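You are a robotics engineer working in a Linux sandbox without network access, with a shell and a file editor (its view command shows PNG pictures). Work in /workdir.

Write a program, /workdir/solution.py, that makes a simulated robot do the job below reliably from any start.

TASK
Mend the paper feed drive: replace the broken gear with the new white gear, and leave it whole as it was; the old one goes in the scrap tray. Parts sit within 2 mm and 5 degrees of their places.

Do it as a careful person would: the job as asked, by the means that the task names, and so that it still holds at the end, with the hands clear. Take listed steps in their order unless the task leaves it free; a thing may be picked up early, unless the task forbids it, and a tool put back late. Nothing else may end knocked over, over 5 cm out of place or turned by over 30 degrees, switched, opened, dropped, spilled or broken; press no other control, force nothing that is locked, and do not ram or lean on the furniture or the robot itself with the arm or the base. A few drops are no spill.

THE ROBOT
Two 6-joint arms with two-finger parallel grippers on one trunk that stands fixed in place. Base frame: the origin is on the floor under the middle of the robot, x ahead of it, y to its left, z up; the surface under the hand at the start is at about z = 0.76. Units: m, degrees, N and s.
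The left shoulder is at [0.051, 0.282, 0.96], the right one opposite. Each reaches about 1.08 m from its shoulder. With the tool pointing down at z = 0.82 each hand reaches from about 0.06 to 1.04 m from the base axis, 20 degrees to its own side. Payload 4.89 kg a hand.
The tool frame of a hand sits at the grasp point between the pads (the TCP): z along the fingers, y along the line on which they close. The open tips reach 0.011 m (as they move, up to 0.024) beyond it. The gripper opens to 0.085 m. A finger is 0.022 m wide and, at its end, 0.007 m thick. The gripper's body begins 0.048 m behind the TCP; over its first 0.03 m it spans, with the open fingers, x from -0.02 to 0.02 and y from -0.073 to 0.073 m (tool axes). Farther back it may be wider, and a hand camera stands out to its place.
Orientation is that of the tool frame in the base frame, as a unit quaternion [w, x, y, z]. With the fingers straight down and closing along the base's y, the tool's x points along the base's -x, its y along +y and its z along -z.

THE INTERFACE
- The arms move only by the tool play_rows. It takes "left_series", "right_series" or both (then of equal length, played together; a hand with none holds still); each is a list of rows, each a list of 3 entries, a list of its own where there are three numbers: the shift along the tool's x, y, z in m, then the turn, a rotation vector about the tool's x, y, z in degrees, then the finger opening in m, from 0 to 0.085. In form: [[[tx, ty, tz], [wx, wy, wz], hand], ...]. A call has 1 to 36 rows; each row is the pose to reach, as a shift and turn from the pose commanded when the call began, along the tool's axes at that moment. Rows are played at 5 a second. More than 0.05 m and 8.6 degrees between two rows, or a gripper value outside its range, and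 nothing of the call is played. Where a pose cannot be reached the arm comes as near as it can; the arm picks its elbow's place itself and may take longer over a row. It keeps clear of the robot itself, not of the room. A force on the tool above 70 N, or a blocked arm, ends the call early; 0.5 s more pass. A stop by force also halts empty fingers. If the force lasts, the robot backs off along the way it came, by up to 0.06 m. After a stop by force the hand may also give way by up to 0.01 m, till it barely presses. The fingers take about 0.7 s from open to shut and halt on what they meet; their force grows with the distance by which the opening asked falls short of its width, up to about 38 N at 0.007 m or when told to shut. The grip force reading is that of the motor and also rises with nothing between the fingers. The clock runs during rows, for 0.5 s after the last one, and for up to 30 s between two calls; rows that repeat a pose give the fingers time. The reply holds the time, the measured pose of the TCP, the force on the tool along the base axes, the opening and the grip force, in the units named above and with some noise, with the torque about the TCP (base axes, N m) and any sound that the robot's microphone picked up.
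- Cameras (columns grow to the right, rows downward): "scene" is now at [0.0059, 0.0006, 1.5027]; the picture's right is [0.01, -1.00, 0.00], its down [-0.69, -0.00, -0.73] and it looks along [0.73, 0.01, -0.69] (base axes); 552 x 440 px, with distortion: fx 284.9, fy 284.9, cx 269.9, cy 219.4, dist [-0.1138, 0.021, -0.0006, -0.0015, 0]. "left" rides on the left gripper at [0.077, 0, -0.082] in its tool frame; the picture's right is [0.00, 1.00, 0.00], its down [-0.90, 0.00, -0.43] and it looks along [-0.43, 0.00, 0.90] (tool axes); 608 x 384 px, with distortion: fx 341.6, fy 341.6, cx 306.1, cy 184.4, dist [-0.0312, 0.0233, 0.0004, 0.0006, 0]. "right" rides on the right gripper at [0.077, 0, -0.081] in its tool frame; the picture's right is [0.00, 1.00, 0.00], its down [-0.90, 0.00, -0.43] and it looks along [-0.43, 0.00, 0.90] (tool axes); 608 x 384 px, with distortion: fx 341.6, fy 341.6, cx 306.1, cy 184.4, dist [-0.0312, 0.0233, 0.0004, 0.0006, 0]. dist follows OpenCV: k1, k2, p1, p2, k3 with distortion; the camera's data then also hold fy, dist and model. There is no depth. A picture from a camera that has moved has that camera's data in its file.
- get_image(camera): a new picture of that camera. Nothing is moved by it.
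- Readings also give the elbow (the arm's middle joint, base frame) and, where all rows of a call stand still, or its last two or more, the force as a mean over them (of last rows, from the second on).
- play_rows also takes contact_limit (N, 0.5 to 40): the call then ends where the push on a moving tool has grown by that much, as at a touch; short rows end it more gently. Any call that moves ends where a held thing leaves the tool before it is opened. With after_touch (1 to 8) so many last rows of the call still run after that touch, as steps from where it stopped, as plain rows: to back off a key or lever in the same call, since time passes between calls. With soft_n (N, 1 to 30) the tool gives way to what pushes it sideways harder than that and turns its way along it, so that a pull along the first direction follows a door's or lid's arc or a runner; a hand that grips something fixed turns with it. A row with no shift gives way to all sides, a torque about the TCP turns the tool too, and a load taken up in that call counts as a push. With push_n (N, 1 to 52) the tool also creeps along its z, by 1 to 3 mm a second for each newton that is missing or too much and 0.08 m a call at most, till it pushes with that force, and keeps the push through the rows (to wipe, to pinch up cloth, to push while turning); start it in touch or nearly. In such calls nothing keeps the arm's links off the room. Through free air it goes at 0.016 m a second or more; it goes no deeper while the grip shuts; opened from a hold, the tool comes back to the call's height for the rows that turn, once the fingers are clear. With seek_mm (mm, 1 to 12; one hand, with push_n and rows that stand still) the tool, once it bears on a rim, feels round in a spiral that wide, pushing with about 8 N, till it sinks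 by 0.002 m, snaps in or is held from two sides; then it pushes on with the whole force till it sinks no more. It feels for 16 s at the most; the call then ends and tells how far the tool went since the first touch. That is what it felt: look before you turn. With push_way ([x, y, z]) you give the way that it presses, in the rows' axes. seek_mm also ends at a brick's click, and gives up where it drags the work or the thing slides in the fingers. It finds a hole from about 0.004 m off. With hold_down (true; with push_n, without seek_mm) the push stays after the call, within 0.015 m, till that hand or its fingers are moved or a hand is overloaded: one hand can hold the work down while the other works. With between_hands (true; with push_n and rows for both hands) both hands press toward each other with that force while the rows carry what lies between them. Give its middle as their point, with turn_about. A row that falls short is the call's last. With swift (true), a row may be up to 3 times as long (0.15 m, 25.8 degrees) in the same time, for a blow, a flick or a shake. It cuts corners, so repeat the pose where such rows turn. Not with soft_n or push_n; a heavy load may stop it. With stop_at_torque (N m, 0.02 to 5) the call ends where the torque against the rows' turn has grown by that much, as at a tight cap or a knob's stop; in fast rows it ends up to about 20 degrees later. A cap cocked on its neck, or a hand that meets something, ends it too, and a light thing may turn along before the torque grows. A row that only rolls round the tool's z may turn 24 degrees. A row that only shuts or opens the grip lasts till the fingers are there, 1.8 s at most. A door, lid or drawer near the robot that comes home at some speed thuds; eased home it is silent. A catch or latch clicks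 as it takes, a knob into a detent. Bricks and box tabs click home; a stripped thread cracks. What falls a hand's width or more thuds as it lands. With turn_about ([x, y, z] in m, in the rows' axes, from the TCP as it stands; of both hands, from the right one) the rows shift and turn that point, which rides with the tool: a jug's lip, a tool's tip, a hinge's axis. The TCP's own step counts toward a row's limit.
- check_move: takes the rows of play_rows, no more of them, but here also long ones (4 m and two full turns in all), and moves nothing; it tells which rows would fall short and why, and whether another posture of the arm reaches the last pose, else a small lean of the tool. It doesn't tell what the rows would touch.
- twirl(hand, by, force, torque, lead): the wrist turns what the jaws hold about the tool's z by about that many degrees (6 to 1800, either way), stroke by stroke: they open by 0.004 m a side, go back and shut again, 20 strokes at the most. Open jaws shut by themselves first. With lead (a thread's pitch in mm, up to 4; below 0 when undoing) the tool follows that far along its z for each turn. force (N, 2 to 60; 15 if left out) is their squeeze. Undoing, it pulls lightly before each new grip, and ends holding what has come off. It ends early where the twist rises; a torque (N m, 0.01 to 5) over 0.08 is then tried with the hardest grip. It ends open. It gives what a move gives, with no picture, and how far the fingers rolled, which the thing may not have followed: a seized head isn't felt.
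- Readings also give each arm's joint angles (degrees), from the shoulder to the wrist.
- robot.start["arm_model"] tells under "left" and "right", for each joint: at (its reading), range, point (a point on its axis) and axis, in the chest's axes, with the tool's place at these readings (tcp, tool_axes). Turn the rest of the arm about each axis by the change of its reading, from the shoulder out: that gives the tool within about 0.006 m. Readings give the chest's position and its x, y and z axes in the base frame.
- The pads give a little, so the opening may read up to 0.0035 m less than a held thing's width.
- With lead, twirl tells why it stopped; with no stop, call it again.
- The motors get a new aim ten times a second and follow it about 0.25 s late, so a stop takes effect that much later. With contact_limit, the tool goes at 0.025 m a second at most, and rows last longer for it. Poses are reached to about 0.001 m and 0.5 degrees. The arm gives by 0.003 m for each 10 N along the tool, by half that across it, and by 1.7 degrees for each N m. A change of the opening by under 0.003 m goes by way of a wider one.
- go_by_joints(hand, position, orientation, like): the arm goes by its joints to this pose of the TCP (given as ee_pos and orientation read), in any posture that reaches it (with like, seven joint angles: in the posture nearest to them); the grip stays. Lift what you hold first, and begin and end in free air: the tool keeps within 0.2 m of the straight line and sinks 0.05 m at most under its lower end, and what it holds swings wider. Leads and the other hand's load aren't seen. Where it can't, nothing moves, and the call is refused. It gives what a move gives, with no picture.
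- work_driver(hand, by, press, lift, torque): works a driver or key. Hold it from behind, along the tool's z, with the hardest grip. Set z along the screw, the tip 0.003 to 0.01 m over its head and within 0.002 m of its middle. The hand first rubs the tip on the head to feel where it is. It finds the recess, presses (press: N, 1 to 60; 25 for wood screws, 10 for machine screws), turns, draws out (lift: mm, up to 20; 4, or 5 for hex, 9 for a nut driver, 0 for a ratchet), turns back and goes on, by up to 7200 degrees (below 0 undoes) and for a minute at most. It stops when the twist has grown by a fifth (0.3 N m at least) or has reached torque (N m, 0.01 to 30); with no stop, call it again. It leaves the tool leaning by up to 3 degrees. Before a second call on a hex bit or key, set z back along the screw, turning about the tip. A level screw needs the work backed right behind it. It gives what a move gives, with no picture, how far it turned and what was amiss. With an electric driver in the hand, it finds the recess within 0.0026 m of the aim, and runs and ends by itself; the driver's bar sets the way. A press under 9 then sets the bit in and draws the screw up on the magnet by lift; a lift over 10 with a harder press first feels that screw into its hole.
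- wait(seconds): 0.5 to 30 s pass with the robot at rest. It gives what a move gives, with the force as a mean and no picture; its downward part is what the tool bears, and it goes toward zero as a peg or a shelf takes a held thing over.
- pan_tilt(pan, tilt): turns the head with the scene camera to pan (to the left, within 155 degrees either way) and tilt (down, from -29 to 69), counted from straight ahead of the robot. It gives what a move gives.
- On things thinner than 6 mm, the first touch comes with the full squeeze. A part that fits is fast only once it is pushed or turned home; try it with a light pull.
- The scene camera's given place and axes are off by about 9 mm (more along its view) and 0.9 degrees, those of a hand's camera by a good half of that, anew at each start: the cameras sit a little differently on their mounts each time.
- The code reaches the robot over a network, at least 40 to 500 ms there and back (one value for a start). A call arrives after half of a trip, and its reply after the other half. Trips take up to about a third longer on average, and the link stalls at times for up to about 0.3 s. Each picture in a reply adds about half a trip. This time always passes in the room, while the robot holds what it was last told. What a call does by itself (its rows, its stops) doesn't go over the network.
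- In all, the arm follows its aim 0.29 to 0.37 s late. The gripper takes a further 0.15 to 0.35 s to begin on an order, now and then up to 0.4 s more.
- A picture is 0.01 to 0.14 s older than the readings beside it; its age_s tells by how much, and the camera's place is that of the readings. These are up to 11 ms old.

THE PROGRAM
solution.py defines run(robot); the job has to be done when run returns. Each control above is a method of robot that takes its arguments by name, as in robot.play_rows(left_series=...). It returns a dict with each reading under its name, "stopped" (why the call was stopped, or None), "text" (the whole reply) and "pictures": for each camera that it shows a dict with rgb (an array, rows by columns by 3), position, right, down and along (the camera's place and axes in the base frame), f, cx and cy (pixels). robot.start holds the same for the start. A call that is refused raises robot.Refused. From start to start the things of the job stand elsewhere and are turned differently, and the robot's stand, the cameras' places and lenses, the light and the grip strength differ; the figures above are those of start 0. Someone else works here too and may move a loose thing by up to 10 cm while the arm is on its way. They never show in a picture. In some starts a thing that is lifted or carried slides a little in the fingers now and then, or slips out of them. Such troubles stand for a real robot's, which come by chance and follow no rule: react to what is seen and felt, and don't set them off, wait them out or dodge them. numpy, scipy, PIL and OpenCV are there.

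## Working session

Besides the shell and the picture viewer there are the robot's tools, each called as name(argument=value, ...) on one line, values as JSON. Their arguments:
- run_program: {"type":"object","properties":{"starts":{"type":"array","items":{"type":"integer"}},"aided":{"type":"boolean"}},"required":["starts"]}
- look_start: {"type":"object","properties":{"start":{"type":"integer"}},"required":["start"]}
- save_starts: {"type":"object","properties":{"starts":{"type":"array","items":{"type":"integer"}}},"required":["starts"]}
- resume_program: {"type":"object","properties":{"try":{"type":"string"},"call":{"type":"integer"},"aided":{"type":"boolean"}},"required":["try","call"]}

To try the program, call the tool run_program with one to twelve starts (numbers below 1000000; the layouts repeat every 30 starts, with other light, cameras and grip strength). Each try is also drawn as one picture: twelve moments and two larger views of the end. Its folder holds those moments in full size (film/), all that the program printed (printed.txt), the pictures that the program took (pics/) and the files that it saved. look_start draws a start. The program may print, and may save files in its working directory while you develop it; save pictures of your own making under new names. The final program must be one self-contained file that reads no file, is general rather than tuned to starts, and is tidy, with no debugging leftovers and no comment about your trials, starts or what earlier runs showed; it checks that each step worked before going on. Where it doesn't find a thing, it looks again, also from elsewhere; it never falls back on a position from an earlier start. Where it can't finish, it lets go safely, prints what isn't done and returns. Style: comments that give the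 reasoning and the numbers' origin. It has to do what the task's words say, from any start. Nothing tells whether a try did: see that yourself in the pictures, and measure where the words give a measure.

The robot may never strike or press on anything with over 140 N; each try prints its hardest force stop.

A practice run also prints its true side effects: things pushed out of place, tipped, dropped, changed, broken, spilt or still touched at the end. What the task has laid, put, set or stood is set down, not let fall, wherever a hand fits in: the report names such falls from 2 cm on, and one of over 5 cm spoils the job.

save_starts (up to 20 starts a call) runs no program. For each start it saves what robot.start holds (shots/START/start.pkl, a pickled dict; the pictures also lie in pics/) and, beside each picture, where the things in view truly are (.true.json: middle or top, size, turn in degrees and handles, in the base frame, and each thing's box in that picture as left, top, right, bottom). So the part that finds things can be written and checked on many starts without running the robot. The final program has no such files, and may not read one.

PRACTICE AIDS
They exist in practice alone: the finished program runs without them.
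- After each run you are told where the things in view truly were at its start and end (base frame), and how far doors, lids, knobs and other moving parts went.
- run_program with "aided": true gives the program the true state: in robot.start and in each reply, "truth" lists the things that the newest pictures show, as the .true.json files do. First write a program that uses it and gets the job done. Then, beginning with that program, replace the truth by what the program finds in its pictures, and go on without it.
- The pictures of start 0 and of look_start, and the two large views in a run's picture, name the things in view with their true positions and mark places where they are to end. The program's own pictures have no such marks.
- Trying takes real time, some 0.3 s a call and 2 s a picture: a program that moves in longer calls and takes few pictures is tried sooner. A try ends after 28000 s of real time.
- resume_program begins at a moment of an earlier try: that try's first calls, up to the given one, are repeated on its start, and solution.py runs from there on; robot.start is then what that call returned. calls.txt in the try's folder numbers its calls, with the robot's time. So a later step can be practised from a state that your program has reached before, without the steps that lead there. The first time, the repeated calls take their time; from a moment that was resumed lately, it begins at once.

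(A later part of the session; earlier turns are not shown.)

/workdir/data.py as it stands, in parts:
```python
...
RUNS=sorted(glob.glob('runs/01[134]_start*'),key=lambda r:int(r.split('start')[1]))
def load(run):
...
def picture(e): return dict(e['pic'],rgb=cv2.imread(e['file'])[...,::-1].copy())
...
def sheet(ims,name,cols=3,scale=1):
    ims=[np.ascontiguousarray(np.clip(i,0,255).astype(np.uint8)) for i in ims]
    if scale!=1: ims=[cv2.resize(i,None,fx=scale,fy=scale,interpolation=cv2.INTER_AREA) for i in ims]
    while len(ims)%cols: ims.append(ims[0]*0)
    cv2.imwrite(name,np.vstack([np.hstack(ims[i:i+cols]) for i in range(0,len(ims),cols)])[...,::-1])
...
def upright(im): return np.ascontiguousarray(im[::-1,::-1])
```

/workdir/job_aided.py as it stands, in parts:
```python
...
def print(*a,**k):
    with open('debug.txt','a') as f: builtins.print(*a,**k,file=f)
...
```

```bash
cd /workdir && cat m_core.py job_aided.py; ls
```

```text
# ---------------------------------------------------------------- parts and grips

class Part:
    def __init__(self, name, width, height, grip_height, spread):
        self.name, self.width, self.height = name, width * MM, height * MM
        self.grip_height, self.open = grip_height * MM, (width + spread) * MM

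    def grip(self, yaw, lean):
        R = downward(yaw, lean)
        c, s = np.cos(np.radians(lean)), np.sin(np.radians(lean))
        below = (self.grip_height - 0.0018 - 0.011 * s) / c
        return Pose(UP * self.grip_height - R[:, 2] * (tip_reach(self.width) - below), R)


COVER = Part("cover", 54, 36, 22, 22)
BLUE = Part("blue", 44, 27, 15.5, 13)
OLD = Part("old", 39, 22, 9.2, 13)
NEW = Part("new", 39, 22, 9.2, 13)


def downward(yaw, lean=0.0):
    return turn(UP, yaw) @ turn((0, 1, 0), -lean) @ np.diag([-1.0, 1.0, -1.0])


def heading(tool):
    return np.degrees(np.arctan2(-tool.R[0, 1], tool.R[1, 1]))


class Arm:
    def __init__(self, robot, side):
        self.robot, self.side, self.sign = robot, side, 1 if side == "left" else -1
        self.note(robot.start)
        self.aim, self.opening = self.pose, 0.085
        self.mount = np.zeros(6)

    def note(self, reply):
        w, x, y, z = reply[self.side + "_orientation"]
        self.pose = Pose(reply[self.side + "_ee_pos"], Rotation.from_quat([x, y, z, w]).as_matrix())
        self.width = reply[self.side + "_grip_width"]
        self.force = np.array(reply[self.side + "_ft_force"])
        self.torque = np.array(reply[self.side + "_ft_torque"])
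        self.text = reply["text"]
        self.reply = reply

    def spare_reach(self, tool):
        wrist = tool.p - 0.242 * tool.R[:, 2] - (0.06, 0.42 * self.sign, 0.96)
        bearing = np.arctan2(wrist[1], wrist[0]) + self.sign * np.arcsin(min(1, 0.133 / np.hypot(*wrist[:2])))
        out = np.array([np.cos(bearing), np.sin(bearing), 0])
        joint = wrist - 0.1 * unit(np.cross(tool.R[:, 2], np.cross(UP, out)))
        return 0.817 - np.hypot(joint @ out, joint[2])

    def play(self, poses, **options):
        back = self.aim.inv()
        rows = [[back(pose.p).tolist(), Rotation.from_matrix(back.R @ pose.R).as_rotvec(degrees=True).tolist(),
                 float(self.opening)] for pose in poses]
        reply = self.robot.play_rows(**{self.side + "_series": rows}, **options)
        self.note(reply)
        done = not reply["stopped"] and "out of reach" not in self.text
        self.aim = poses[-1] if done and "push_n" not in options and "soft_n" not in options else self.pose
        return done

    def move(self, *goals, step=0.03, rest=1, opening=None, **options):
        if opening is not None:
            self.opening = opening
        poses, start = [], self.aim
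        for goal in goals or [self.aim]:
            spin = Rotation.from_matrix(start.R.T @ goal.R).as_rotvec()
            if abs(heading(goal) - heading(start)) > 180:
                spin = spin - 2 * np.pi * unit(spin)
            count = int(max(np.linalg.norm(goal.p - start.p) / step, np.degrees(np.linalg.norm(spin)) / 8)) + 1
            poses += [Pose(start.p + (goal.p - start.p) * k, start.R @ Rotation.from_rotvec(spin * k).as_matrix())
                      for k in np.arange(1, count + 1) / count]
            start = goal
        poses += [start] * rest
        return all(self.play(poses[i:i + 36], **options) for i in range(0, len(poses), 36))

    def at_height(self, z, tool=None):
        tool = tool or self.aim
        return tool.moved(UP * (z - tool.p[2]))

    def travel(self, goal, z, **options):
        return self.move(self.at_height(max(z, self.aim.p[2])), self.at_height(max(z, goal.p[2]), goal), goal, **options)

    def align(self, goal, tolerance, tries=3):
        for _ in range(tries):
            error = np.r_[(self.pose.p - goal.p) / MM, Rotation.from_matrix(self.pose.R @ goal.R.T).as_rotvec(degrees=True)]
            if np.linalg.norm(error[:3] * (1, 1, 0.5)) < tolerance / MM and np.linalg.norm(error[3:]) < 0.7:
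                break
            self.aim = self.aim.nudged(0.7 * error)
            self.move(goal, step=0.002, rest=1)

import pickle
np.set_printoptions(suppress=True, linewidth=220, precision=4)
LOG=[]; TRUTH={}
import builtins
def print(*a,**k):
    with open('debug.txt','a') as f: builtins.print(*a,**k,file=f)
NAMES=dict(cover='clear gear cover',blue='blue gear',old='broken gear',new='white gear',board='gear peg board',tray='scrap tray',black='black gear')
def learn(truth,tag):
    for t in truth or []:
        if 'centre' in t and t['name'] in NAMES.values():
            TRUTH[t['name']]=t
def true_pose(key):
    t=TRUTH[NAMES[key]]
    return flat(t['centre'][0],t['centre'][1],t['foot_top_z'][0],t['yaw']+90)
def show(key):
    t=TRUTH.get(NAMES[key])
    return '%s %s yaw %s tilt %s %s'%(key,t['centre'],t['yaw'],t['tilt'],t['foot_top_z'])
EV=[]
def say(arm,tag):
    extra=[l[:90] for l in arm.text.split('\n') if not l.startswith(('left_','right_','chest','head','time_s','left joints','right joints'))]
    print('  ',arm.side[0],tag,'t',arm.reply['time_s'],'p',arm.pose.p,'err',((arm.pose.p-arm.aim.p)*1000).round(1),'F',arm.force,'T',arm.torque,'w',arm.width,extra)
def shot(arm,tag,*keys):
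    r=arm.robot.get_image(camera=arm.side)
    old={k:TRUTH.get(NAMES[k]) for k in NAMES}
    learn(r.get('truth'),tag)
    pic={k:v for k,v in r['pictures'][arm.side].items() if k!='rgb'}
    LOG.append(dict(tag=tag,side=arm.side,p=arm.pose.p,R=arm.pose.R,w=arm.width,pic=pic,truth=r.get('truth')))
    for k in NAMES:
        if k not in keys and old[k] and np.linalg.norm(np.subtract(old[k]['centre'],TRUTH[NAMES[k]]['centre']))>0.004:
            print('   MOVED',k,old[k]['centre'],old[k]['yaw'],'->',show(k))
    seen=[t['name'] for t in r.get('truth') or []]
    for k in keys: print('      ',tag,show(k),'' if NAMES[k] in seen else 'NOT IN VIEW','in hand',(arm.pose.inv()(true_pose(k).p)*1000).round(1))

class Job:
    def __init__(s,robot):
        s.robot=robot; s.arms=[Arm(robot,'left'),Arm(robot,'right')]; s.active=None; s.calibrated=set()
        learn(robot.start.get('truth'),'start')
    def park(s,arm):
        arm.travel(Pose((0.5,0.5*arm.sign,1.08),downward(0)),0.95,step=0.045,rest=2,opening=0.085)
    def use(s,arm):
        if s.active is arm: return
        s.park(s.arms[arm is s.arms[0]]); s.active=arm
        if arm.side not in s.calibrated:
            s.calibrated.add(arm.side)
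            for yaw,dist in ((0,0.2),(-45,0.19),(-90,0.19),(-125,0.19)):
                for lean in range(0,45,5):
                    R=downward(yaw*arm.sign,lean)
                    tool=Pose(s.drive.p-dist*(R@CAMERA.R[:,2])-R@CAMERA.p,R)
                    tool=arm.at_height(max(tool.p[2],0.885),tool)
                    if arm.spare_reach(tool)>0.012: break
                else:
                    print('no view',yaw); continue
                arm.move(tool,step=0.04,rest=2,opening=0.085); say(arm,'cal %d %d'%(yaw,lean)); shot(arm,'cal')
    def plan(s,part,sources,targets,arms=None):
        # sources/targets: lists of (pose, yaw options or None)
        best=None
        for arm in arms or s.arms:
            for lean in range(0,26,5):
                def ok(pose,g): return min(arm.spare_reach((pose*g).moved(UP*dz)) for dz in (0,0.06))>0.012
                g=part.grip(-90*arm.sign,lean)
                picks=[]
                for opts in (sources,targets):
                    c=[(cost+abs(wrap(pose.yaw))/30,k) for k,(pose,cost) in enumerate(opts) if ok(pose,g) and abs(wrap(heading(pose*g)))<130]
                    picks.append(min(c) if c else None)
                if None in picks: continue
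                cost=picks[0][0]+picks[1][0]+lean/2+(0 if arm is s.active or (s.active is None and arm.sign>0) else 6)
                if best is None or cost<best[0]: best=(cost,arm,g,sources[picks[0][1]][0],targets[picks[1][1]][0],lean)
        if best is None: raise RuntimeError('no plan')
        print('PLAN',part.name,best[1].side,'lean',best[5],best[3].p,round(best[3].yaw),'->',best[4].p,round(best[4].yaw))
        return best[1:5]
    def spun(s,pose,cost=0): return [(flat(*pose.p,y),cost) for y in range(-120,121,15)]
    def hover(s,pose,g):
        return (pose*g).moved(UP*0.044)
    def pick(s,arm,part,g,pose,fixed):
        s.use(arm); s.part=part
        for k in range(3):
            arm.travel(s.hover(pose,g),0.875,opening=part.open,rest=2); arm.align(arm.aim,0.002); say(arm,'hover'); shot(arm,part.name+' before',part.name)
            if fixed: break
            now=true_pose(part.name)
            d=np.linalg.norm(now.p-pose.p); pose=Pose(now.p,now.R if part is COVER else pose.R)
            if d<0.004: break
        arm.move((pose*g).moved(UP*0.0),step=0.005,contact_limit=10); say(arm,'down'); arm.align(pose*g,0.0013); say(arm,'aligned')
        arm.move(opening=0,rest=2); say(arm,'grip')
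        arm.move(arm.aim.moved(UP*0.012),step=0.003,rest=0); say(arm,'lift')
        arm.move(arm.aim.moved(UP*0.032),step=0.008,rest=1); say(arm,'lift'); shot(arm,part.name+' lifted',part.name)
        return arm.width>part.width-0.005
    def carry(s,arm,part,g,pose):
        ok=arm.travel((pose*g).moved(UP*(0.044 if part is not COVER else 0.04)),0.847+g.p[2],rest=2); say(arm,'carry'); shot(arm,part.name+' carried',part.name)
        if arm.width<part.width-0.005: raise RuntimeError('dropped')
    def release(s,arm,part):
        arm.move(opening=part.open,rest=1); say(arm,'open')
        arm.move(arm.aim.moved(UP*0.046),step=0.008,rest=2); shot(arm,part.name+' after',part.name)
    def lay(s,arm,part,g,pose):
        arm.move((pose*g).moved(UP*0.016),step=0.01)
        arm.move((pose*g).moved(UP*-0.006),step=0.002,contact_limit=4); say(arm,'touch')
        s.release(arm,part)
    def thread(s,arm,part,g,pose,tip,known):
        held=arm.pose.inv()(true_pose(part.name).p)
        slid=(arm.pose.R@(held-g.inv().p))[2]
        goal=(pose*g).moved(UP*(-slid if abs(slid)>0.002 else 0))
        arm.move(goal.moved(UP*(tip+0.008)),step=0.01)
        arm.move(goal.moved(UP*(tip+0.003)),step=0.002,rest=2); say(arm,'ready'); shot(arm,part.name+' ready',part.name)
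        err=goal.p-arm.pose.p; err[2]=0
        goal2=goal.moved(err*0.7)
        arm.move(goal2.moved(UP*(tip-0.008)),step=0.0015,contact_limit=5); say(arm,'enter'); print('      off',((arm.pose.p-goal.p)*1000).round(1))
        if arm.pose.p[2]-goal.p[2]>tip-0.005:
            arm.move(rest=3,push_n=10,seek_mm=4,push_way=(arm.aim.R.T@-UP).tolist()); say(arm,'SEEK'); print('      off',((arm.pose.p-goal.p)*1000).round(1))
        arm.move(arm.at_height(goal.p[2]-0.003),step=0.003,contact_limit=8); say(arm,'seat'); print('      off',((arm.pose.p-goal.p)*1000).round(1))
        s.release(arm,part)
    def work(s):
        for arm in s.arms:
            arm.move(arm.at_height(1.1),Pose((0.62,0.27*arm.sign,1.1),downward(0)),rest=2); shot(arm,'survey')
        for k in NAMES: print(show(k))
        c=true_pose('cover'); s.drive=drive=flat(c.p[0],c.p[1],0.802)
        seat={'old':drive*flat(0,-0.0038,0.001),'blue':drive*flat(0,-0.0325,0.001)}
        def clear(p):
            d=[]
            for k,h in (('board',(0.068,0.068)),('tray',(0.05,0.065))):
                for q in p(corners((-50,-62,0),(50,62,0))).tolist()+p([[0,0,0],[0.05,0,0],[-0.05,0,0],[0,0.06,0],[0,-0.06,0]]).tolist():
                    d.append(np.max(np.abs(true_pose(k).inv()(q)[:2])-h))
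            return min(d)
        spots=[(drive*flat(x,y,-0.042),np.hypot(x,y)*20) for x in (-0.125,-0.1,-0.05,0,0.03) for y in np.arange(-0.3,0.3,0.02) if (x<-0.11 or y<-0.185)]
        spots=[(p,c) for p,c in spots if clear(p)>0.008]
        arm,gc,src,spot=s.plan(COVER,[(drive,0)],spots); carm=arm
        if not s.pick(arm,COVER,gc,src,True): raise RuntimeError('lost')
        s.carry(arm,COVER,gc,spot); s.lay(arm,COVER,gc,spot)
        def pegs():
            b=true_pose('board'); w=true_pose('new')
            return [flat(*b((x*0.038,y*0.038,0))[:2],0.766) for x in (1,-1) for y in (1,-1) if np.linalg.norm(b((x*0.038,y*0.038,0))[:2]-w.p[:2])>0.03]
        arm,gb,src,peg=s.plan(BLUE,[(seat['blue'],0)],sum([s.spun(p,np.linalg.norm(p.p-drive.p)*5) for p in pegs()],[])); barm=arm
        if not s.pick(arm,BLUE,gb,src,True): raise RuntimeError('lost')
        s.carry(arm,BLUE,gb,peg)
        peg=Pose(min(pegs(),key=lambda p:np.linalg.norm(p.p-peg.p)).p,peg.R); arm.move(s.hover(peg,gb))
        s.thread(arm,BLUE,gb,peg,0.010,False)
        t=true_pose('tray'); t=flat(t.p[0],t.p[1],t.p[2]+0.004,t.yaw)
        arm,g,src,dst=s.plan(OLD,[(seat['old'],0)],[(flat(*t.p,t.yaw+y),0) for y in range(-180,180,90)]+[(flat(*t.p,t.yaw+y),2) for y in range(-135,180,90)])
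        if not s.pick(arm,OLD,g,src,True): raise RuntimeError('lost')
        s.carry(arm,OLD,g,dst)
        t=true_pose('tray'); dst=Pose((t.p[0],t.p[1],dst.p[2]),dst.R); arm.move(s.hover(dst,g))
        s.lay(arm,OLD,g,dst)
        arm,g,src,dst=s.plan(NEW,s.spun(true_pose('new')),[(seat['old'],0)])
        if not s.pick(arm,NEW,g,src,False): raise RuntimeError('lost')
        s.carry(arm,NEW,g,dst); s.thread(arm,NEW,g,dst,0.0245,True)
        print('PLAN blue back'); arm=barm
        if not s.pick(arm,BLUE,gb,Pose(true_pose('blue').p,peg.R),False): raise RuntimeError('lost')
        s.carry(arm,BLUE,gb,seat['blue']); s.thread(arm,BLUE,gb,seat['blue'],0.030,True)
        print('PLAN cover back'); arm=carm
        if not s.pick(arm,COVER,gc,true_pose('cover'),False): raise RuntimeError('lost')
        s.carry(arm,COVER,gc,drive)
        held=arm.pose.inv()(true_pose('cover').p); slid=arm.pose.R@(held-gc.inv().p)
        goal=(drive*gc).moved(-slid*(np.abs(slid)>0.0012))
        arm.move(goal.moved(UP*0.012),step=0.005,rest=2); say(arm,'ready'); shot(arm,'cover ready','cover')
        arm.move(goal.moved(UP*-0.005),step=0.0015,contact_limit=15); say(arm,'seat'); print('      off',((arm.pose.p-goal.p)*1000).round(1))
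        s.release(arm,COVER)
        arm.move(arm.aim.moved(UP*0.05),opening=0.085); shot(arm,'end','cover','blue','new')
def run(robot):
    job=Job(robot)
    try: job.work()
    except RuntimeError as e:
        print('ABORT',e); arm=job.active
        builtins.print('ABORT',job.part.name,show(job.part.name))
        arm.move(arm.aim.moved(UP*0.12),opening=0.085,rest=2); shot(arm,'abort',*NAMES)
        c=np.array(TRUTH[NAMES[job.part.name]]['centre'])
        for yaw in (-90,-30,30):
            R=downward(yaw*arm.sign,0); tool=Pose(c-0.2*(R@CAMERA.R[:,2])-R@CAMERA.p,R)
            tool=arm.at_height(max(tool.p[2],0.885),tool)
            if arm.spare_reach(tool)>0.005: arm.move(tool,rest=2); shot(arm,'fallen '+job.part.name,job.part.name)
    finally:
        import os
        pickle.dump(LOG,open('log.pkl','wb'))
ba.py
data.py
dim1.py
dim2.py
dim3.py
dim4.py
dim5.py
dim6.py
e1.py
e2.py
e3.py
e4.py
e5.py
e6.py
e7.py
e8.py
job_aided.py
lib.py
m0.npy
m1.npy
m_core.py
mk.sh
mont.py
mounts.pkl
o1.py
old
pics
pose0.pkl
reach.py
runs
s1_core.py
s2_things.py
shots
solution.py
start0
stats1.py
t1.py
t_all.py
t_cal.py
t_cover.py
t_find.py
t_gear.py
t_gear2.py
tab.py
v_bench.py
v_core.py
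v_cover.py
v_drive.py
v_gear.py
v_gear2.py
vis.py
vis2.py
z1.py
z2.py
z4.py
z5.py
```

```bash
cd /workdir && ls runs | tail -30; ls runs/014_start11; head -c 2500 runs/014_start11/calls.txt; echo; head -60 runs/014_start11/debug.txt | cut -c1-220; cat mk.sh
```

```text
007_start0
008_start0
009_start0
010_start0
011_start1
011_start2
012_start2
013_start10
013_start3
013_start4
013_start5
013_start6
013_start7
013_start8
013_start9
014_start11
014_start12
014_start13
014_start14
014_start15
014_start16
014_start17
014_start18
014_start19
014_start30
014_start31
014_start32
015_start11
016_start11
017_start11
calls.txt
debug.txt
film
film.png
log.pkl
pics
printed.txt
solution.py
1 2.4 s play_rows
2 2.5 s get_image
3 4.8 s play_rows
4 5.0 s get_image
5 7.9 s play_rows
6 10.9 s play_rows
7 11.1 s get_image
8 13.5 s play_rows
9 13.7 s get_image
10 16.2 s play_rows
11 16.3 s get_image
12 18.6 s play_rows
13 18.8 s get_image
14 21.9 s play_rows
15 22.0 s get_image
16 24.9 s play_rows
17 26.9 s play_rows
18 28.7 s play_rows
19 30.7 s play_rows
20 30.9 s get_image
21 33.8 s play_rows
22 33.9 s get_image
23 35.7 s play_rows
24 38.3 s play_rows
25 39.9 s play_rows
26 42.3 s play_rows
27 42.4 s get_image
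28 45.4 s play_rows
29 45.5 s get_image
30 48.4 s play_rows
31 50.2 s play_rows
32 52.0 s play_rows
33 54.0 s play_rows
34 54.2 s get_image
35 57.7 s play_rows
36 57.9 s get_image
37 59.1 s play_rows
38 60.7 s play_rows
39 62.5 s play_rows
40 62.7 s get_image
41 64.6 s play_rows
42 67.9 s play_rows
43 69.1 s play_rows
44 71.2 s play_rows
45 73.5 s play_rows
46 73.7 s get_image
47 78.2 s play_rows
48 82.8 s play_rows
49 83.0 s get_image
50 85.4 s play_rows
51 85.6 s get_image
52 88.1 s play_rows
53 88.2 s get_image
54 90.5 s play_rows
55 90.7 s get_image
56 94.0 s play_rows
57 94.1 s get_image
58 97.0 s play_rows
59 98.8 s play_rows
60 100.6 s play_rows
61 102.6 s play_rows
62 102.8 s get_image
63 106.7 s play_rows
64 106.8 s get_image
65 108.1 s play_rows
66 109.7 s play_rows
67 112.8 s play_rows
68 114.4 s play_rows
69 116.8 s play_rows
70 116.9 s get_image
71 122.3 s play_rows
72 122.4 s get_image
73 125.3 s play_rows
74 126.5 s play_rows
75 128.5 s play_rows
76 130.3 s play_rows
77 132.3 s play_rows
78 132.5 s get_image
79 135.8 s play_rows
80 135.9 s get_image
81 137.4 s play_rows
82 139.2 s play_rows
83 139.4 s get_image
84 142.1 s play_rows
85 144.5 s play_rows
86 146.5 s play_rows
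87 148.9 s play_rows
88 149.1 s get_image
89 154.0 s play_rows
90 159.4 s play_rows
91 160.6 s play_rows
92 160.7 s get_image
93 163.6 s play_rows
94 165.4 s play_rows
95 167.2 s play_rows
96 169.2 s play_rows
97 169.4 s get_image
98 172.9 s play_rows
99 173.0 s get_image
100 174.3 s play_rows
101 176.1 s play_rows
102 176.3 s get_image
103 178.4 s play_rows
104 187.6 s play_rows
105 188.8 s play_rows
106 191.1 s play_rows
107 193.5 s play_rows
108 193.6 s get_image
109 196.5 s play_rows
110 196.7 s get_image
111 199.3 s play_rows
112 199.5 s get_image
113 202.4 s play_rows
114 204.4 s play_rows
115 206.2 s play_rows
116 208.2 s play_rows
117 208.3 s get_image
118 211.4 s play_rows
119 211.6 s get_image
120 214.1 s play_rows
121 214.2 s get_image
122 217.7 
cover [0.79, 0.07, 0.82] yaw -90.0 tilt 0 [0.802, 0.838]
blue [0.79, 0.038, 0.816] yaw -90.0 tilt 0 [0.803, 0.83]
old [0.79, 0.066, 0.814] yaw -90.0 tilt 0 [0.803, 0.825]
new [0.708, 0.236, 0.777] yaw -79.0 tilt 0 [0.766, 0.788]
board [0.737, 0.281, 0.768] yaw -79.0 tilt 0 [0.76, 0.776]
tray [0.759, -0.228, 0.772] yaw -107.0 tilt 0 [0.76, 0.784]
black [0.79, 0.093, 0.81] yaw -90.0 tilt 0 [0.803, 0.817]
PLAN cover left lean 0 [0.79  0.07  0.802] 0 -> [0.665 0.07  0.76 ] 0
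   l cal 0 0 t 10.9 p [0.7792 0.0697 0.9   ] err [-1.7 -0.3 -0.5] F [-0.1 -0.3  0.1] T [-0.02  0.    0.02] w 0.0847 []
   l cal -45 0 t 13.5 p [0.7861 0.0737 0.8913] err [-0.5  0.3 -0.2] F [0.3 0.3 0.3] T [-0.02  0.   -0.03] w 0.0847 []
   l cal -90 0 t 16.2 p [0.7902 0.0743 0.8911] err [ 0.2 -0.5 -0.4] F [ 0.7 -0.4  0.1] T [-0.04  0.03  0.  ] w 0.0847 []
   l cal -125 0 t 18.6 p [0.7929 0.0742 0.8919] err [0.1 0.3 0.4] F [ 0.3 -0.3 -0.3] T [-0.03  0.03 -0.02] w 0.0847 []
   l hover t 21.9 p [0.7905 0.0702 0.8667] err [ 0.5  0.2 -0.6] F [-0.6  0.1 -0.3] T [0.   0.03 0.  ] w 0.0761 []
       cover before cover [0.79, 0.07, 0.82] yaw -90.0 tilt 0 [0.802, 0.838]  in hand [-0.2 -0.3 64.7]
   l down t 24.9 p [0.7896 0.0693 0.8239] err [-0.4 -0.7  0.6] F [ 0.4 -0.7 -0.2] T [ 0.01 -0.01 -0.01] w 0.0761 []
   l aligned t 24.9 p [0.7896 0.0693 0.8239] err [-0.4 -0.7  0.6] F [ 0.4 -0.7 -0.2] T [ 0.01 -0.01 -0.01] w 0.0761 []
   l grip t 26.9 p [0.7898 0.0693 0.8242] err [-0.2 -0.7  0.9] F [0.3 0.  0. ] T [-0.02  0.01  0.  ] w 0.0545 []
   l lift t 28.7 p [0.7901 0.0702 0.8352] err [ 0.1  0.2 -0.1] F [ 0.8 -0.1 -1.4] T [ 0.02  0.01 -0.03] w 0.0545 ['heard: pop']
   l lift t 30.7 p [0.7909 0.0694 0.8671] err [ 0.9 -0.6 -0.2] F [ 0.1 -0.6 -1.2] T [-0.02  0.02  0.  ] w 0.0545 []
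       cover lifted cover [0.791, 0.07, 0.859] yaw -90.0 tilt 0 [0.841, 0.877]  in hand [ 0.6  0.2 26.1]
   l carry t 33.8 p [0.6661 0.069  0.821 ] err [ 1.1 -1.  -0.3] F [ 0.2 -0.2 -0.3] T [0.04 0.02 0.01] w 0.0545 []
       cover carried cover [0.666, 0.069, 0.813] yaw -90.0 tilt 0 [0.795, 0.831]  in hand [-0. -0. 26.]
   l touch t 38.3 p [0.6652 0.0701 0.786 ] err [0. 0. 0.] F [0.  0.1 0.4] T [-0.05 -0.03  0.03] w 0.0545 ['stopped in row 9 (left hand): the force on the tool changed by as much as was asked; the c']
   l open t 39.9 p [0.6652 0.0701 0.786 ] err [0. 0. 0.] F [-0.1  0.4 -0.5] T [ 0.02 -0.01 -0.02] w 0.0763 []
       cover after cover [0.665, 0.07, 0.778] yaw -90.0 tilt 0 [0.76, 0.795]  in hand [-0.1 -0.2 71.8]
PLAN blue left lean 0 [0.79   0.0375 0.803 ] 0 -> [0.7816 0.2509 0.766 ] 0
   l hover t 45.4 p [0.7904 0.0377 0.8704] err [0.4 0.2 0.3] F [-0.2 -0.5  0.7] T [-0.03 -0.01 -0.03] w 0.0572 []
       blue before blue [0.79, 0.038, 0.816] yaw -90.0 tilt 0 [0.803, 0.83]  in hand [ 0.5 -0.4 67.4]
   l down t 48.4 p [0.7898 0.0379 0.8259] err [-0.2  0.4 -0.2] F [ 0.2  0.8 -0.1] T [-0.01 -0.03  0.  ] w 0.0572 []
   l aligned t 48.4 p [0.7898 0.0379 0.8259] err [-0.2  0.4 -0.2] F [ 0.2  0.8 -0.1] T [-0.01 -0.03  0.  ] w 0.0572 []
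   l grip t 50.2 p [0.7899 0.0379 0.8259] err [-0.1  0.4 -0.2] F [-0.4  0.7  0.6] T [0.   0.02 0.01] w 0.044 []
   l lift t 52.0 p [0.7899 0.0378 0.8373] err [-0.1  0.3 -0.8] F [ 0.4  0.5 -0.2] T [ 0.01 -0.04  0.  ] w 0.044 []
   l lift t 54.0 p [0.7899 0.0371 0.8692] err [-0.1 -0.4 -0.9] F [ 0.6  0.3 -0.4] T [ 0.03 -0.01  0.01] w 0.044 []
       blue lifted blue [0.79, 0.037, 0.86] yaw -90.0 tilt 1 [0.846, 0.874]  in hand [-0.   0.1 23.2]
   l carry t 57.7 p [0.781  0.2514 0.8336] err [-0.6  0.5  0.5] F [ 0.1 -0.5  0. ] T [0.   0.01 0.  ] w 0.044 []
       blue carried blue [0.781, 0.251, 0.824] yaw -90.0 tilt 1 [0.81, 0.838]  in hand [-0.3 -0.  23.6]
   l ready t 62.5 p [0.7808 0.2508 0.8015] err [-0.8 -0.1 -0.6] F [-0.4 -0.1  0.5] T [ 0.   -0.02  0.  ] w 0.044 []
       blue ready blue [0.781, 0.25, 0.792] yaw -90.0 tilt 1 [0.778, 0.806]  in hand [-0.7  0.1 23.5]
   l enter t 64.6 p [0.7808 0.2507 0.7989] err [0. 0. 0.] F [-0.6 -1.   0.8] T [ 0.01  0.05 -0.03] w 0.044 ['stopped in row 6 (left hand): the force on the tool changed by as much as was asked; the c']
      off [-0.8 -0.2  9.8]
   l SEEK t 67.9 p [0.7805 0.2511 0.789 ] err [0. 0. 0.] F [-0.9  0.5  0.8] T [ 0.02 -0.02  0.02] w 0.044 ['the left tool went since the first touch: [-0.0004, 0.0003, -0.0099]', 'stopped in row 4 (left hand): it sank an
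      off [-1.1  0.2 -0.1]
   l seat t 69.1 p [0.7806 0.2511 0.789 ] err [0.1 0.  2.9] F [-1.1  0.3  5.6] T [-0.01  0.01 -0.02] w 0.044 []
      off [-1.   0.2 -0.1]
   l open t 71.2 p [0.7806 0.2511 0.7891] err [0.1 0.  3. ] F [-0.2 -0.1  0.4] T [ 0.03 -0.03  0.01] w 0.0576 []
       blue after blue [0.78, 0.251, 0.779] yaw -90.0 tilt 0 [0.766, 0.793]  in hand [ 1.3 -1.6 66.1]
PLAN old right lean 0 [0.79   0.0662 0.803 ] 0 -> [ 0.759 -0.228  0.764] -17
   r cal 0 0 t 82.8 p [0.7806 0.0709 0.8981] err [-0.3  0.9 -2.4] F [ 0.4  1.1 -1. ] T [0.05 0.   0.  ] w 0.0849 []
   r cal -45 0 t 85.4 p [0.7858 0.067  0.8907] err [-0.8  0.4 -0.8] F [-0.3 -0.4 -0.3] T [0.   0.03 0.  ] w 0.0849 []
   r cal -90 0 t 88.1 p [0.7899 0.0661 0.8905] err [-0.1  0.9 -1. ] F [ 0.3 -0.1  0.9] T [ 0.   -0.03  0.02] w 0.0849 []
   r cal -125 0 t 90.5 p [0.7917 0.0669 0.891 ] err [-1.1  0.8 -0.5] F [ 0.3 -0.2 -0.3] T [ 0.02 -0.02  0.01] w 0.0849 []
   r hover t 94.0 p [0.7899 0.0665 0.8697] err [-0.1  0.3 -1.2] F [-0.3 -0.7  0.1] T [-0.01  0.02  0.  ] w 0.0523 []
       old before old [0.79, 0.066, 0.814] yaw -90.0 tilt 0 [0.803, 0.825]  in hand [ 0.5 -0.3 66.7]
   r down t 97.0 p [0.7893 0.0663 0.8253] err [-0.7  0.1 -1.6] F [-1.1  0.1  0.9] T [ 0.03 -0.01 -0.03] w 0.0523 []
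   r aligned t 97.0 p [0.7893 0.0663 0.8253] err [-0.7  0.1 -1.6] F [-1.1  0.1  0.9] T [ 0.03 -0.01 -0.03] w 0.0523 []
   r grip t 98.8 p [0.7897 0.0662 0.8258] err [-0.3 -0.  -1.1] F [2.5 0.3 0.3] T [-0.01 -0.07 -0.04] w 0.0393 []
   r lift t 100.6 p [0.79   0.0665 0.838 ] err [ 0.   0.3 -0.9] F [ 1.2 -0.1 -0.8] T [-0.01  0.02  0.01] w 0.0393 []
   r lift t 102.6 p [0.7898 0.0665 0.8705] err [-0.2  0.3 -0.4] F [-0.1 -0.1 -0.4] T [-0.01  0.    0.04] w 0.0393 []
       old lifted old [0.79, 0.067, 0.859] yaw -90.0 tilt 0 [0.848, 0.87]  in hand [-0.5 -0.2 22.5]
   r carry t 106.7 p [ 0.7589 -0.2286  0.8298] err [-0.1 -0.6 -2.1] F [-0.4  1.2 -0.6] T [ 0.01  0.   -0.02] w 0.0393 []
#!/bin/bash
cat lib.py $1 > solution.py
```

View /workdir/start0/pics/000_scene.png

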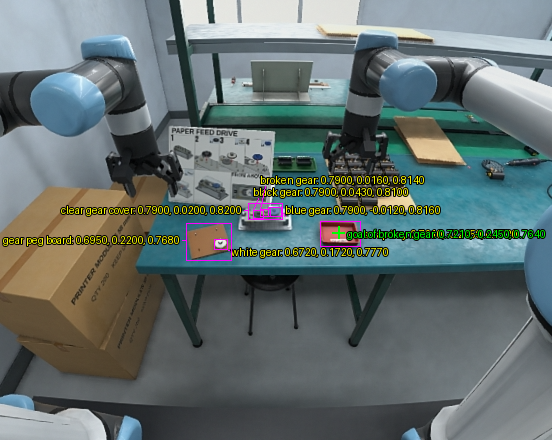

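```bash
cd /workdir && cat t_find.py | head -60; cat t_cal.py | head -40; python3 -c "
from data import *
ims=[]
for r in RUNS[:3]+RUNS[8:11]:
    L=load(r)
    ims+=[upright(picture(L[0])['rgb']),upright(picture(L[1])['rgb'])]
sheet(ims,'pics/z1.png',4,0.8)
"
```

```text
from data import *
from v_bench import *
import time,json
for r in RUNS:
    L=load(r); d=tdrive(L); t=time.time()
    V=[View(picture(e),e['w'],np.zeros(6)) for e in L[:2]]
    for s in ('left','right'):
        j=json.load(open(f'{r}/pics/000_{s}.json')); j['rgb']=cv2.imread(f'{r}/pics/000_{s}.png')[...,::-1].copy()
        V.append(View(j,0.085,np.zeros(6)))
    out=r[5:].ljust(12)
    for k,f,T,per in (('drive',find_drive,d,360),('board',find_board,tpose(L[1],'board'),90),('tray',find_tray,tpose(L[1],'tray'),180)):
        out+=' | '+k
        for v in V:
            p,s=f(v)
            out+=' %.2f(%3.0f,%3.0f)'%(s,np.hypot(*(p.p-T.p)[:2])/MM,wrap(p.yaw-T.yaw,per)) if p else ' '*14
    print(out,round(time.time()-t,1))
from data import *
from v_drive import *
import time
M={}
rng=np.random.default_rng(1)
for r in RUNS:
    L=load(r); d=tdrive(L)
    for side in ('left','right'):
        E=[e for e in L if e['tag']=='cal' and e['side']==side]
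        if not E: continue
        t=time.time()
        V=[View(picture(e),e['w'],np.zeros(6)) for e in E]
        m,p,share=calibrate(V,d.nudged(rng.normal(0,1,6)*(4,4,0,0,0,1.5)))
        M[r,side]=(m,p.p,p.R)
        print(r[5:].ljust(12),side[0],len(V),m,d.step_to(p),round(share,2),round(time.time()-t,1))
pickle.dump(M,open('mounts.pkl','wb'))
```

View /workdir/pics/z1.png

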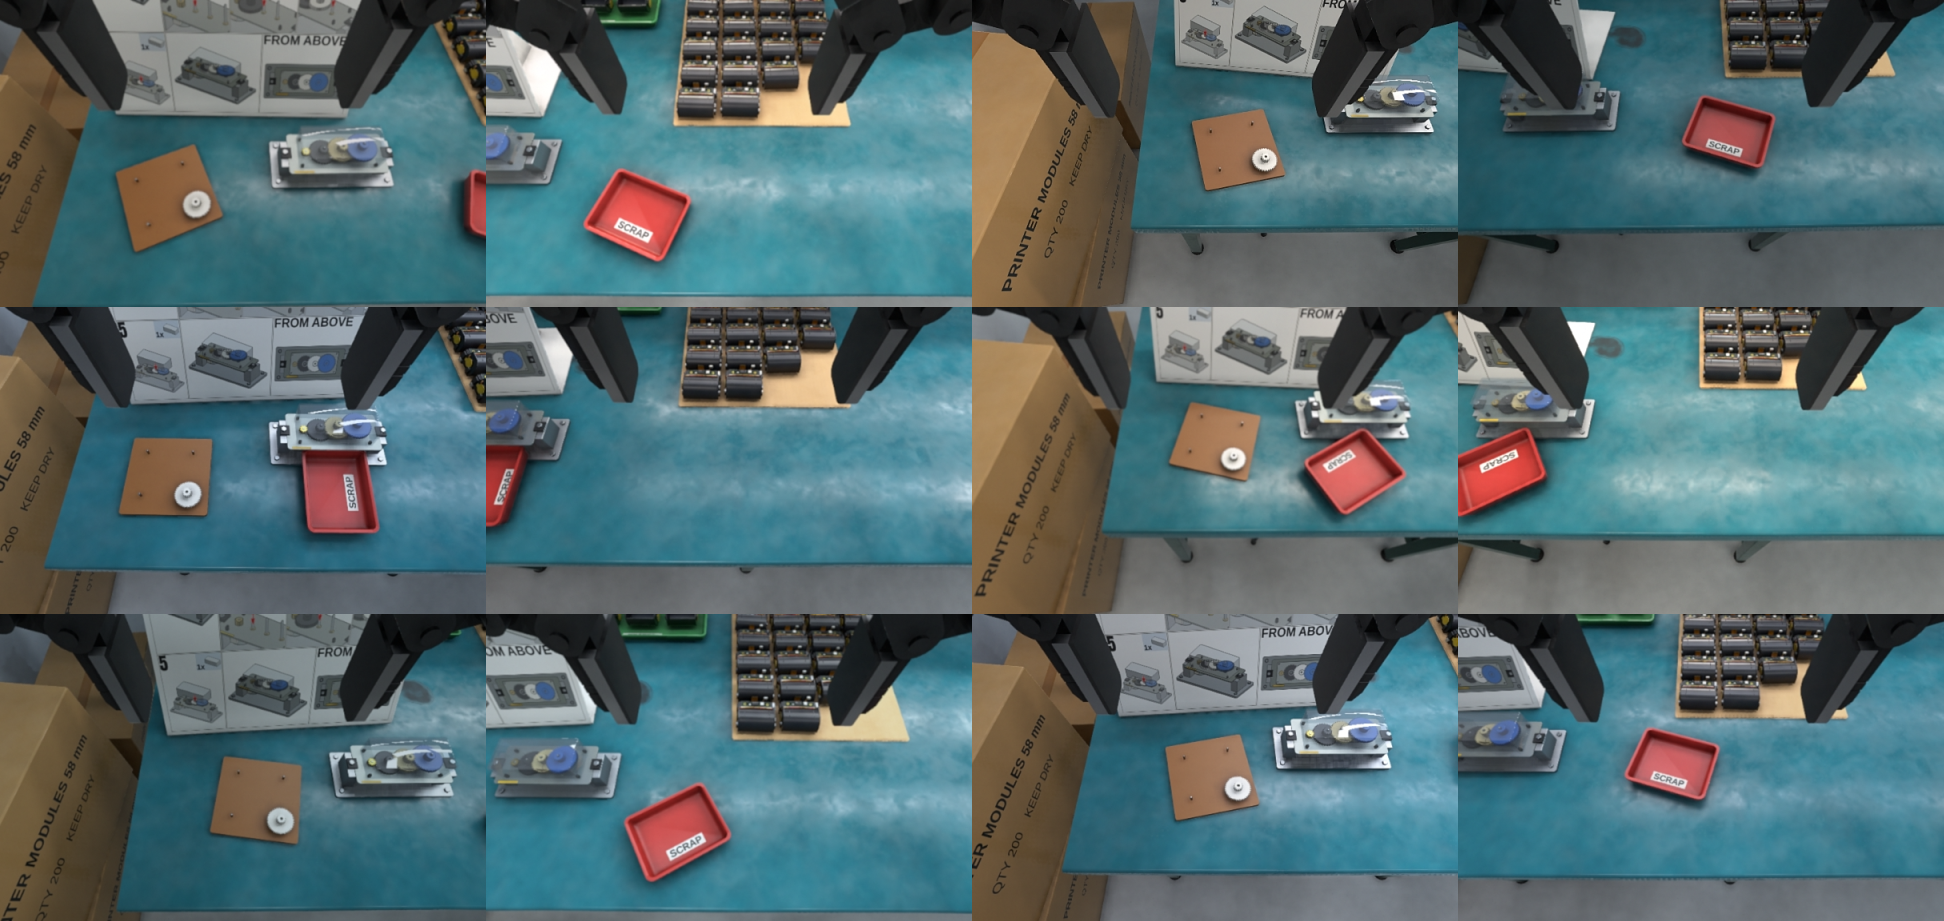

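```bash
cd /workdir && grep -h "MOVED" runs/01[134]*/debug.txt | cut -c1-170; echo; for r in runs/01[34]*; do grep -A2 "cover ready cover" $r/debug.txt | tail -2 | sed 's/.*err/err/' | tr '\n' ' ' | cut -c1-230; echo; done; grep -h "fallen\|ABORT" runs/01[134]*/debug.txt | cut -c1-150; python3 -c "
from data import *
L=load(RUNS[3])
for t in L[0]['truth']+L[1]['truth']: print({k:v for k,v in t.items() if k not in('box',)})
" | cut -c1-260
```

```text
err [ 0.1 -0.2  5.5] F [-2.3 -0.3  9.3] T [0.18 0.06 0.01] w 0.0544 ['heard: snap']       off [ 0.1 -0.2  0.5] 

err [0. 0. 0.] F [-0.7  0.1 -0.9] T [-0.28 -0.28  0.09] w 0.0546 ['heard: snap', 'stopped in row 13 (right hand): the force on the tool changed by as much as was asked; the']       off [-0.1  0.1 -0.1] 

err [0. 0. 0.] F [-1.6  0.1  2.9] T [-0.11  0.12 -0.07] w 0.0544 ['stops so far: 1, the hardest at 70 N', 'stopped in row 11 (left hand): the force on the tool changed by as much as was asked; the ']       off [ 3.7 -0.9 12.7] 


err [ 0.1 -0.7  4.9] F [-1.6 -2.9  8.3] T [0.02 0.21 0.02] w 0.0542 ['heard: snap']       off [ 0.1 -0.7 -0.1] 

err [-11.8   5.8   7.7] F [-45.3  25.8  19.4] T [-0.79 -0.24 -1.64] w 0.078 ['stops so far: 1, the hardest at 71 N']       off [-11.8   5.8   2.7] 

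err [-0.1  0.1  4.6] F [ 2.8 -1.7  4.6] T [0.07 0.17 0.02] w 0.0542 ['heard: snap']       off [-0.1  0.1 -0.4] 

err [ 0.  -0.8  4.8] F [-1.8 -2.6  7.9] T [ 0.06  0.1  -0.01] w 0.0544 ['heard: snap']       off [ 0.  -0.8 -0.2] 

err [-0.1 -0.2  5. ] F [ 1.7 -1.5  6.5] T [-0.43  0.63  0.05] w 0.0545 ['heard: snap']       off [-0.1 -0.2 -0. ] 

err [0.1 0.3 5.3] F [-2.  -0.4  9.9] T [ 0.21  0.15 -0.16] w 0.0544 ['heard: snap']       off [0.1 0.3 0.3] 

err [0.1 0.1 5.1] F [-5.2  1.5  7.4] T [ 0.02  0.11 -0.04] w 0.0543 ['heard: snap']       off [0.1 0.1 0.1] 

err [-0.1  0.9  4.7] F [10.7 -0.2  2.7] T [-0.46  0.82  0.2 ] w 0.0542 ['heard: snap']       off [-0.1  0.9 -0.3] 

ABORT dropped
       fallen cover cover [0.763, -0.079, 0.778] yaw -90.0 tilt 0 [0.76, 0.795]  in hand [-11.2   1.5 125.9]
       fallen cover cover [0.763, -0.079, 0.778] yaw -90.0 tilt 0 [0.76, 0.795]  in hand [-10.2  -0.4 124.7]
       fallen cover cover [0.763, -0.079, 0.778] yaw -90.0 tilt 0 [0.76, 0.795]  in hand [ -9.3   0.4 124.8]
{'name': 'black gear', 'centre': [0.84, -0.007, 0.81], 'size': [0.039, 0.039, 0.014], 'yaw': -90.0, 'tilt': 0, 'foot_top_z': [0.803, 0.817]}
{'name': 'white gear', 'centre': [0.735, 0.212, 0.777], 'size': [0.039, 0.039, 0.022], 'yaw': -120.0, 'tilt': 0, 'foot_top_z': [0.766, 0.788]}
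{'name': 'blue gear', 'centre': [0.84, -0.062, 0.816], 'size': [0.044, 0.044, 0.027], 'yaw': -90.0, 'tilt': 0, 'foot_top_z': [0.803, 0.83]}
{'name': 'clear gear cover', 'centre': [0.84, -0.03, 0.82], 'size': [0.12, 0.054, 0.036], 'yaw': -90.0, 'tilt': 0, 'foot_top_z': [0.802, 0.838]}
{'name': 'broken gear', 'centre': [0.84, -0.034, 0.814], 'size': [0.039, 0.039, 0.022], 'yaw': -90.0, 'tilt': 0, 'foot_top_z': [0.803, 0.825]}
{'name': 'scrap tray', 'top': [0.737, -0.04, 0.767], 'size': [0.114, 0.084], 'yaw': -129.0}
{'name': 'gear peg board', 'centre': [0.788, 0.226, 0.768], 'size': [0.136, 0.136, 0.016], 'yaw': -120.0, 'tilt': 0, 'foot_top_z': [0.76, 0.776]}
{'name': 'scrap tray', 'centre': [0.736, -0.04, 0.775], 'size': [0.13, 0.1, 0.024], 'yaw': -129.0, 'tilt': 3, 'foot_top_z': [0.76, 0.791]}
{'name': 'black gear', 'centre': [0.84, -0.007, 0.81], 'size': [0.039, 0.039, 0.014], 'yaw': -90.0, 'tilt': 0, 'foot_top_z': [0.803, 0.817]}
{'name': 'white gear', 'centre': [0.735, 0.212, 0.777], 'size': [0.039, 0.039, 0.022], 'yaw': -120.0, 'tilt': 0, 'foot_top_z': [0.766, 0.788]}
{'name': 'blue gear', 'centre': [0.84, -0.062, 0.816], 'size': [0.044, 0.044, 0.027], 'yaw': -90.0, 'tilt': 0, 'foot_top_z': [0.803, 0.83]}
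{'name': 'clear gear cover', 'centre': [0.84, -0.03, 0.82], 'size': [0.12, 0.054, 0.036], 'yaw': -90.0, 'tilt': 0, 'foot_top_z': [0.802, 0.838]}
{'name': 'broken gear', 'centre': [0.84, -0.034, 0.814], 'size': [0.039, 0.039, 0.022], 'yaw': -90.0, 'tilt': 0, 'foot_top_z': [0.803, 0.825]}
{'name': 'scrap tray', 'top': [0.737, -0.04, 0.767], 'size': [0.114, 0.084], 'yaw': -129.0}
{'name': 'gear peg board', 'centre': [0.788, 0.226, 0.768], 'size': [0.136, 0.136, 0.016], 'yaw': -120.0, 'tilt': 0, 'foot_top_z': [0.76, 0.776]}
{'name': 'scrap tray', 'centre': [0.736, -0.04, 0.775], 'size': [0.13, 0.1, 0.024], 'yaw': -129.0, 'tilt': 3, 'foot_top_z': [0.76, 0.791]}grep: runs/013_start10/debug.txt: No such file or directory
grep: runs/013_start3/debug.txt: No such file or directory
grep: runs/013_start4/debug.txt: No such file or directory
grep: runs/013_start5/debug.txt: No such file or directory
grep: runs/013_start6/debug.txt: No such file or directory
grep: runs/013_start7/debug.txt: No such file or directory
grep: runs/013_start8/debug.txt: No such file or directory
grep: runs/013_start9/debug.txt: No such file or directory
```

```bash
cd /workdir && python3 -c "
from data import *
for r in RUNS:
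    L=load(r)
    for i,e in enumerate(L):
        if i and e['tag'].startswith(('cover before','abort','fallen')):
            a=[x for x in L[:i] if x['tag']=='cover after']
            if e['tag'].startswith('cover before') and a:
                p,q=a[0]['T']['cover'],e['T']['cover']
                if np.linalg.norm(np.subtract(p['centre'],q['centre']))>0.004 and L[i-1]['tag']!='cover before': print(r[9:],i,p['centre'],p['yaw'],'->',q['centre'],q['yaw'],q['tilt'])
            elif e['tag'].startswith('fallen') and L[i-1]['tag']=='abort': print(r[9:],i,e['tag'],e['T'][e['tag'].split()[1]])
"; grep -l "hardest at 7" runs/014*/debug.txt; grep -B12 -m1 "hardest at 7" runs/014_start1[36]/debug.txt | cut -c1-230 | tail -28
```

```text
start11 33 [0.665, 0.07, 0.778] -90.0 -> [0.629, 0.001, 0.778] -93.0 0
start13 29 [0.715, 0.12, 0.778] -90.0 -> [0.756, 0.163, 0.778] -94.0 0
start14 9 fallen cover {'name': 'clear gear cover', 'centre': [0.763, -0.079, 0.778], 'size': [0.12, 0.054, 0.036], 'yaw': -90.0, 'tilt': 0, 'foot_top_z': [0.76, 0.795]}
start16 29 [0.665, 0.02, 0.778] -90.0 -> [0.701, -0.017, 0.778] -90.0 0
runs/014_start13/debug.txt
runs/014_start16/debug.txt
runs/014_start13/debug.txt-   l enter t 145.8 p [0.8398 0.088  0.8491] err [-0.1  0.4  1. ] F [0.9 3.1 0.7] T [ 0.04 -0.02  0.  ] w 0.0439 []
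runs/014_start13/debug.txt-      off [-0.2  0.5 23. ]
runs/014_start13/debug.txt-   l seat t 148.6 p [0.8399 0.0879 0.827 ] err [0.  0.3 3.9] F [-1.4  0.9  6.8] T [ 0.03  0.   -0.02] w 0.0439 []
runs/014_start13/debug.txt-      off [-0.1  0.4  0.9]
runs/014_start13/debug.txt-   l open t 150.5 p [0.8399 0.0879 0.827 ] err [0.  0.3 3.9] F [-0.7  0.4  0.5] T [-0.03  0.    0.  ] w 0.0575 []
runs/014_start13/debug.txt-       blue after blue [0.84, 0.087, 0.816] yaw -90.0 tilt 0 [0.803, 0.83]  in hand [-0.9  0.1 66.9]
runs/014_start13/debug.txt-PLAN cover back
runs/014_start13/debug.txt-   l hover t 155.7 p [0.7152 0.1197 0.8263] err [ 0.2 -0.3  1. ] F [ 0.  -0.4  0.2] T [ 0.02 -0.01  0.  ] w 0.0768 []
runs/014_start13/debug.txt-       cover before cover [0.756, 0.163, 0.778] yaw -94.0 tilt 0 [0.76, 0.795]  in hand [43.3 40.4 66.5]
runs/014_start13/debug.txt-   l hover t 158.2 p [0.7566 0.1625 0.8257] err [ 0.6 -0.5  0.4] F [-0.4  0.1 -0.8] T [-0.01  0.01  0.02] w 0.0768 []
runs/014_start13/debug.txt-       cover before cover [0.756, 0.163, 0.778] yaw -94.0 tilt 0 [0.76, 0.795]  in hand [ 0.4 -1.  65.7]
runs/014_start13/debug.txt-   l down t 160.2 p [0.7563 0.1626 0.8093] err [0. 0. 0.] F [-1.3  0.5  2.5] T [-0.02 -0.16  0.01] w 0.0768 ['stopped in row 7 (left hand): the force on the tool changed by as much as was asked; the c']
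runs/014_start13/debug.txt:   l aligned t 167.9 p [0.7544 0.1628 0.7821] err [-1.6 -0.2  0.8] F [-18.6   2.4   8.8] T [ 0.02 -0.69  0.16] w 0.0734 ['stops so far: 1, the hardest at 70 N']
--
runs/014_start16/debug.txt-       blue after blue [0.79, -0.012, 0.816] yaw -90.0 tilt 0 [0.803, 0.83]  in hand [-0.  -0.1 69.9]
runs/014_start16/debug.txt-PLAN cover back
runs/014_start16/debug.txt-   l hover t 181.7 p [0.6652 0.0203 0.8259] err [0.2 0.3 0.6] F [-0.9 -0.3  0.4] T [0.01 0.   0.  ] w 0.0766 []
runs/014_start16/debug.txt-       cover before cover [0.701, -0.017, 0.778] yaw -90.0 tilt 0 [0.76, 0.795]  in hand [-37.2  36.1  65.8]
runs/014_start16/debug.txt-   l hover t 186.2 p [ 0.7006 -0.0166  0.8251] err [-0.4  0.4 -0.2] F [-0.8  0.5 -1. ] T [0.01 0.   0.  ] w 0.0766 []
runs/014_start16/debug.txt-       cover before cover [0.701, -0.017, 0.778] yaw -90.0 tilt 0 [0.76, 0.795]  in hand [-0.4  0.4 65.1]
runs/014_start16/debug.txt-   l down t 189.5 p [ 0.7009 -0.0154  0.789 ] err [0. 0. 0.] F [-1.   0.6  1.2] T [ 0.   -0.13 -0.01] w 0.0761 ['stopped in row 10 (left hand): the force on the tool changed by as much as was asked; the 
runs/014_start16/debug.txt-   l aligned t 195.4 p [ 0.701  -0.017   0.7862] err [0.  0.  4.9] F [-12.4   7.1  29.9] T [-0.21 -2.39  0.64] w 0.0781 []
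runs/014_start16/debug.txt-   l grip t 197.3 p [ 0.7021 -0.0175  0.7814] err [ 1.1 -0.5  0.1] F [-3.4  4.2 22.1] T [-0.18 -0.59  0.24] w 0.0544 []
runs/014_start16/debug.txt-   l lift t 199.3 p [ 0.7007 -0.0177  0.782 ] err [ -0.3  -0.7 -11.3] F [ 0.7 -0.3  0.8] T [-0.04 -0.07  0.02] w 0.0544 []
runs/014_start16/debug.txt-   l lift t 201.4 p [ 0.7023 -0.0176  0.8141] err [  1.3  -0.6 -11.2] F [ 0.   0.1 -0.9] T [ 0.   -0.01 -0.02] w 0.0544 []
runs/014_start16/debug.txt-       cover lifted cover [0.702, -0.017, 0.811] yaw -91.0 tilt 3 [0.792, 0.831]  in hand [ 0.5  1.  22.1]
runs/014_start16/debug.txt:   l carry t 204.7 p [0.7699 0.016  0.8522] err [0. 0. 0.] F [-4.1  0.1  2.3] T [-0.09  0.05 -0.14] w 0.0599 ['stops so far: 1, the hardest at 71 N', 'stopped in row 8 (left hand): the force on the tool 
```

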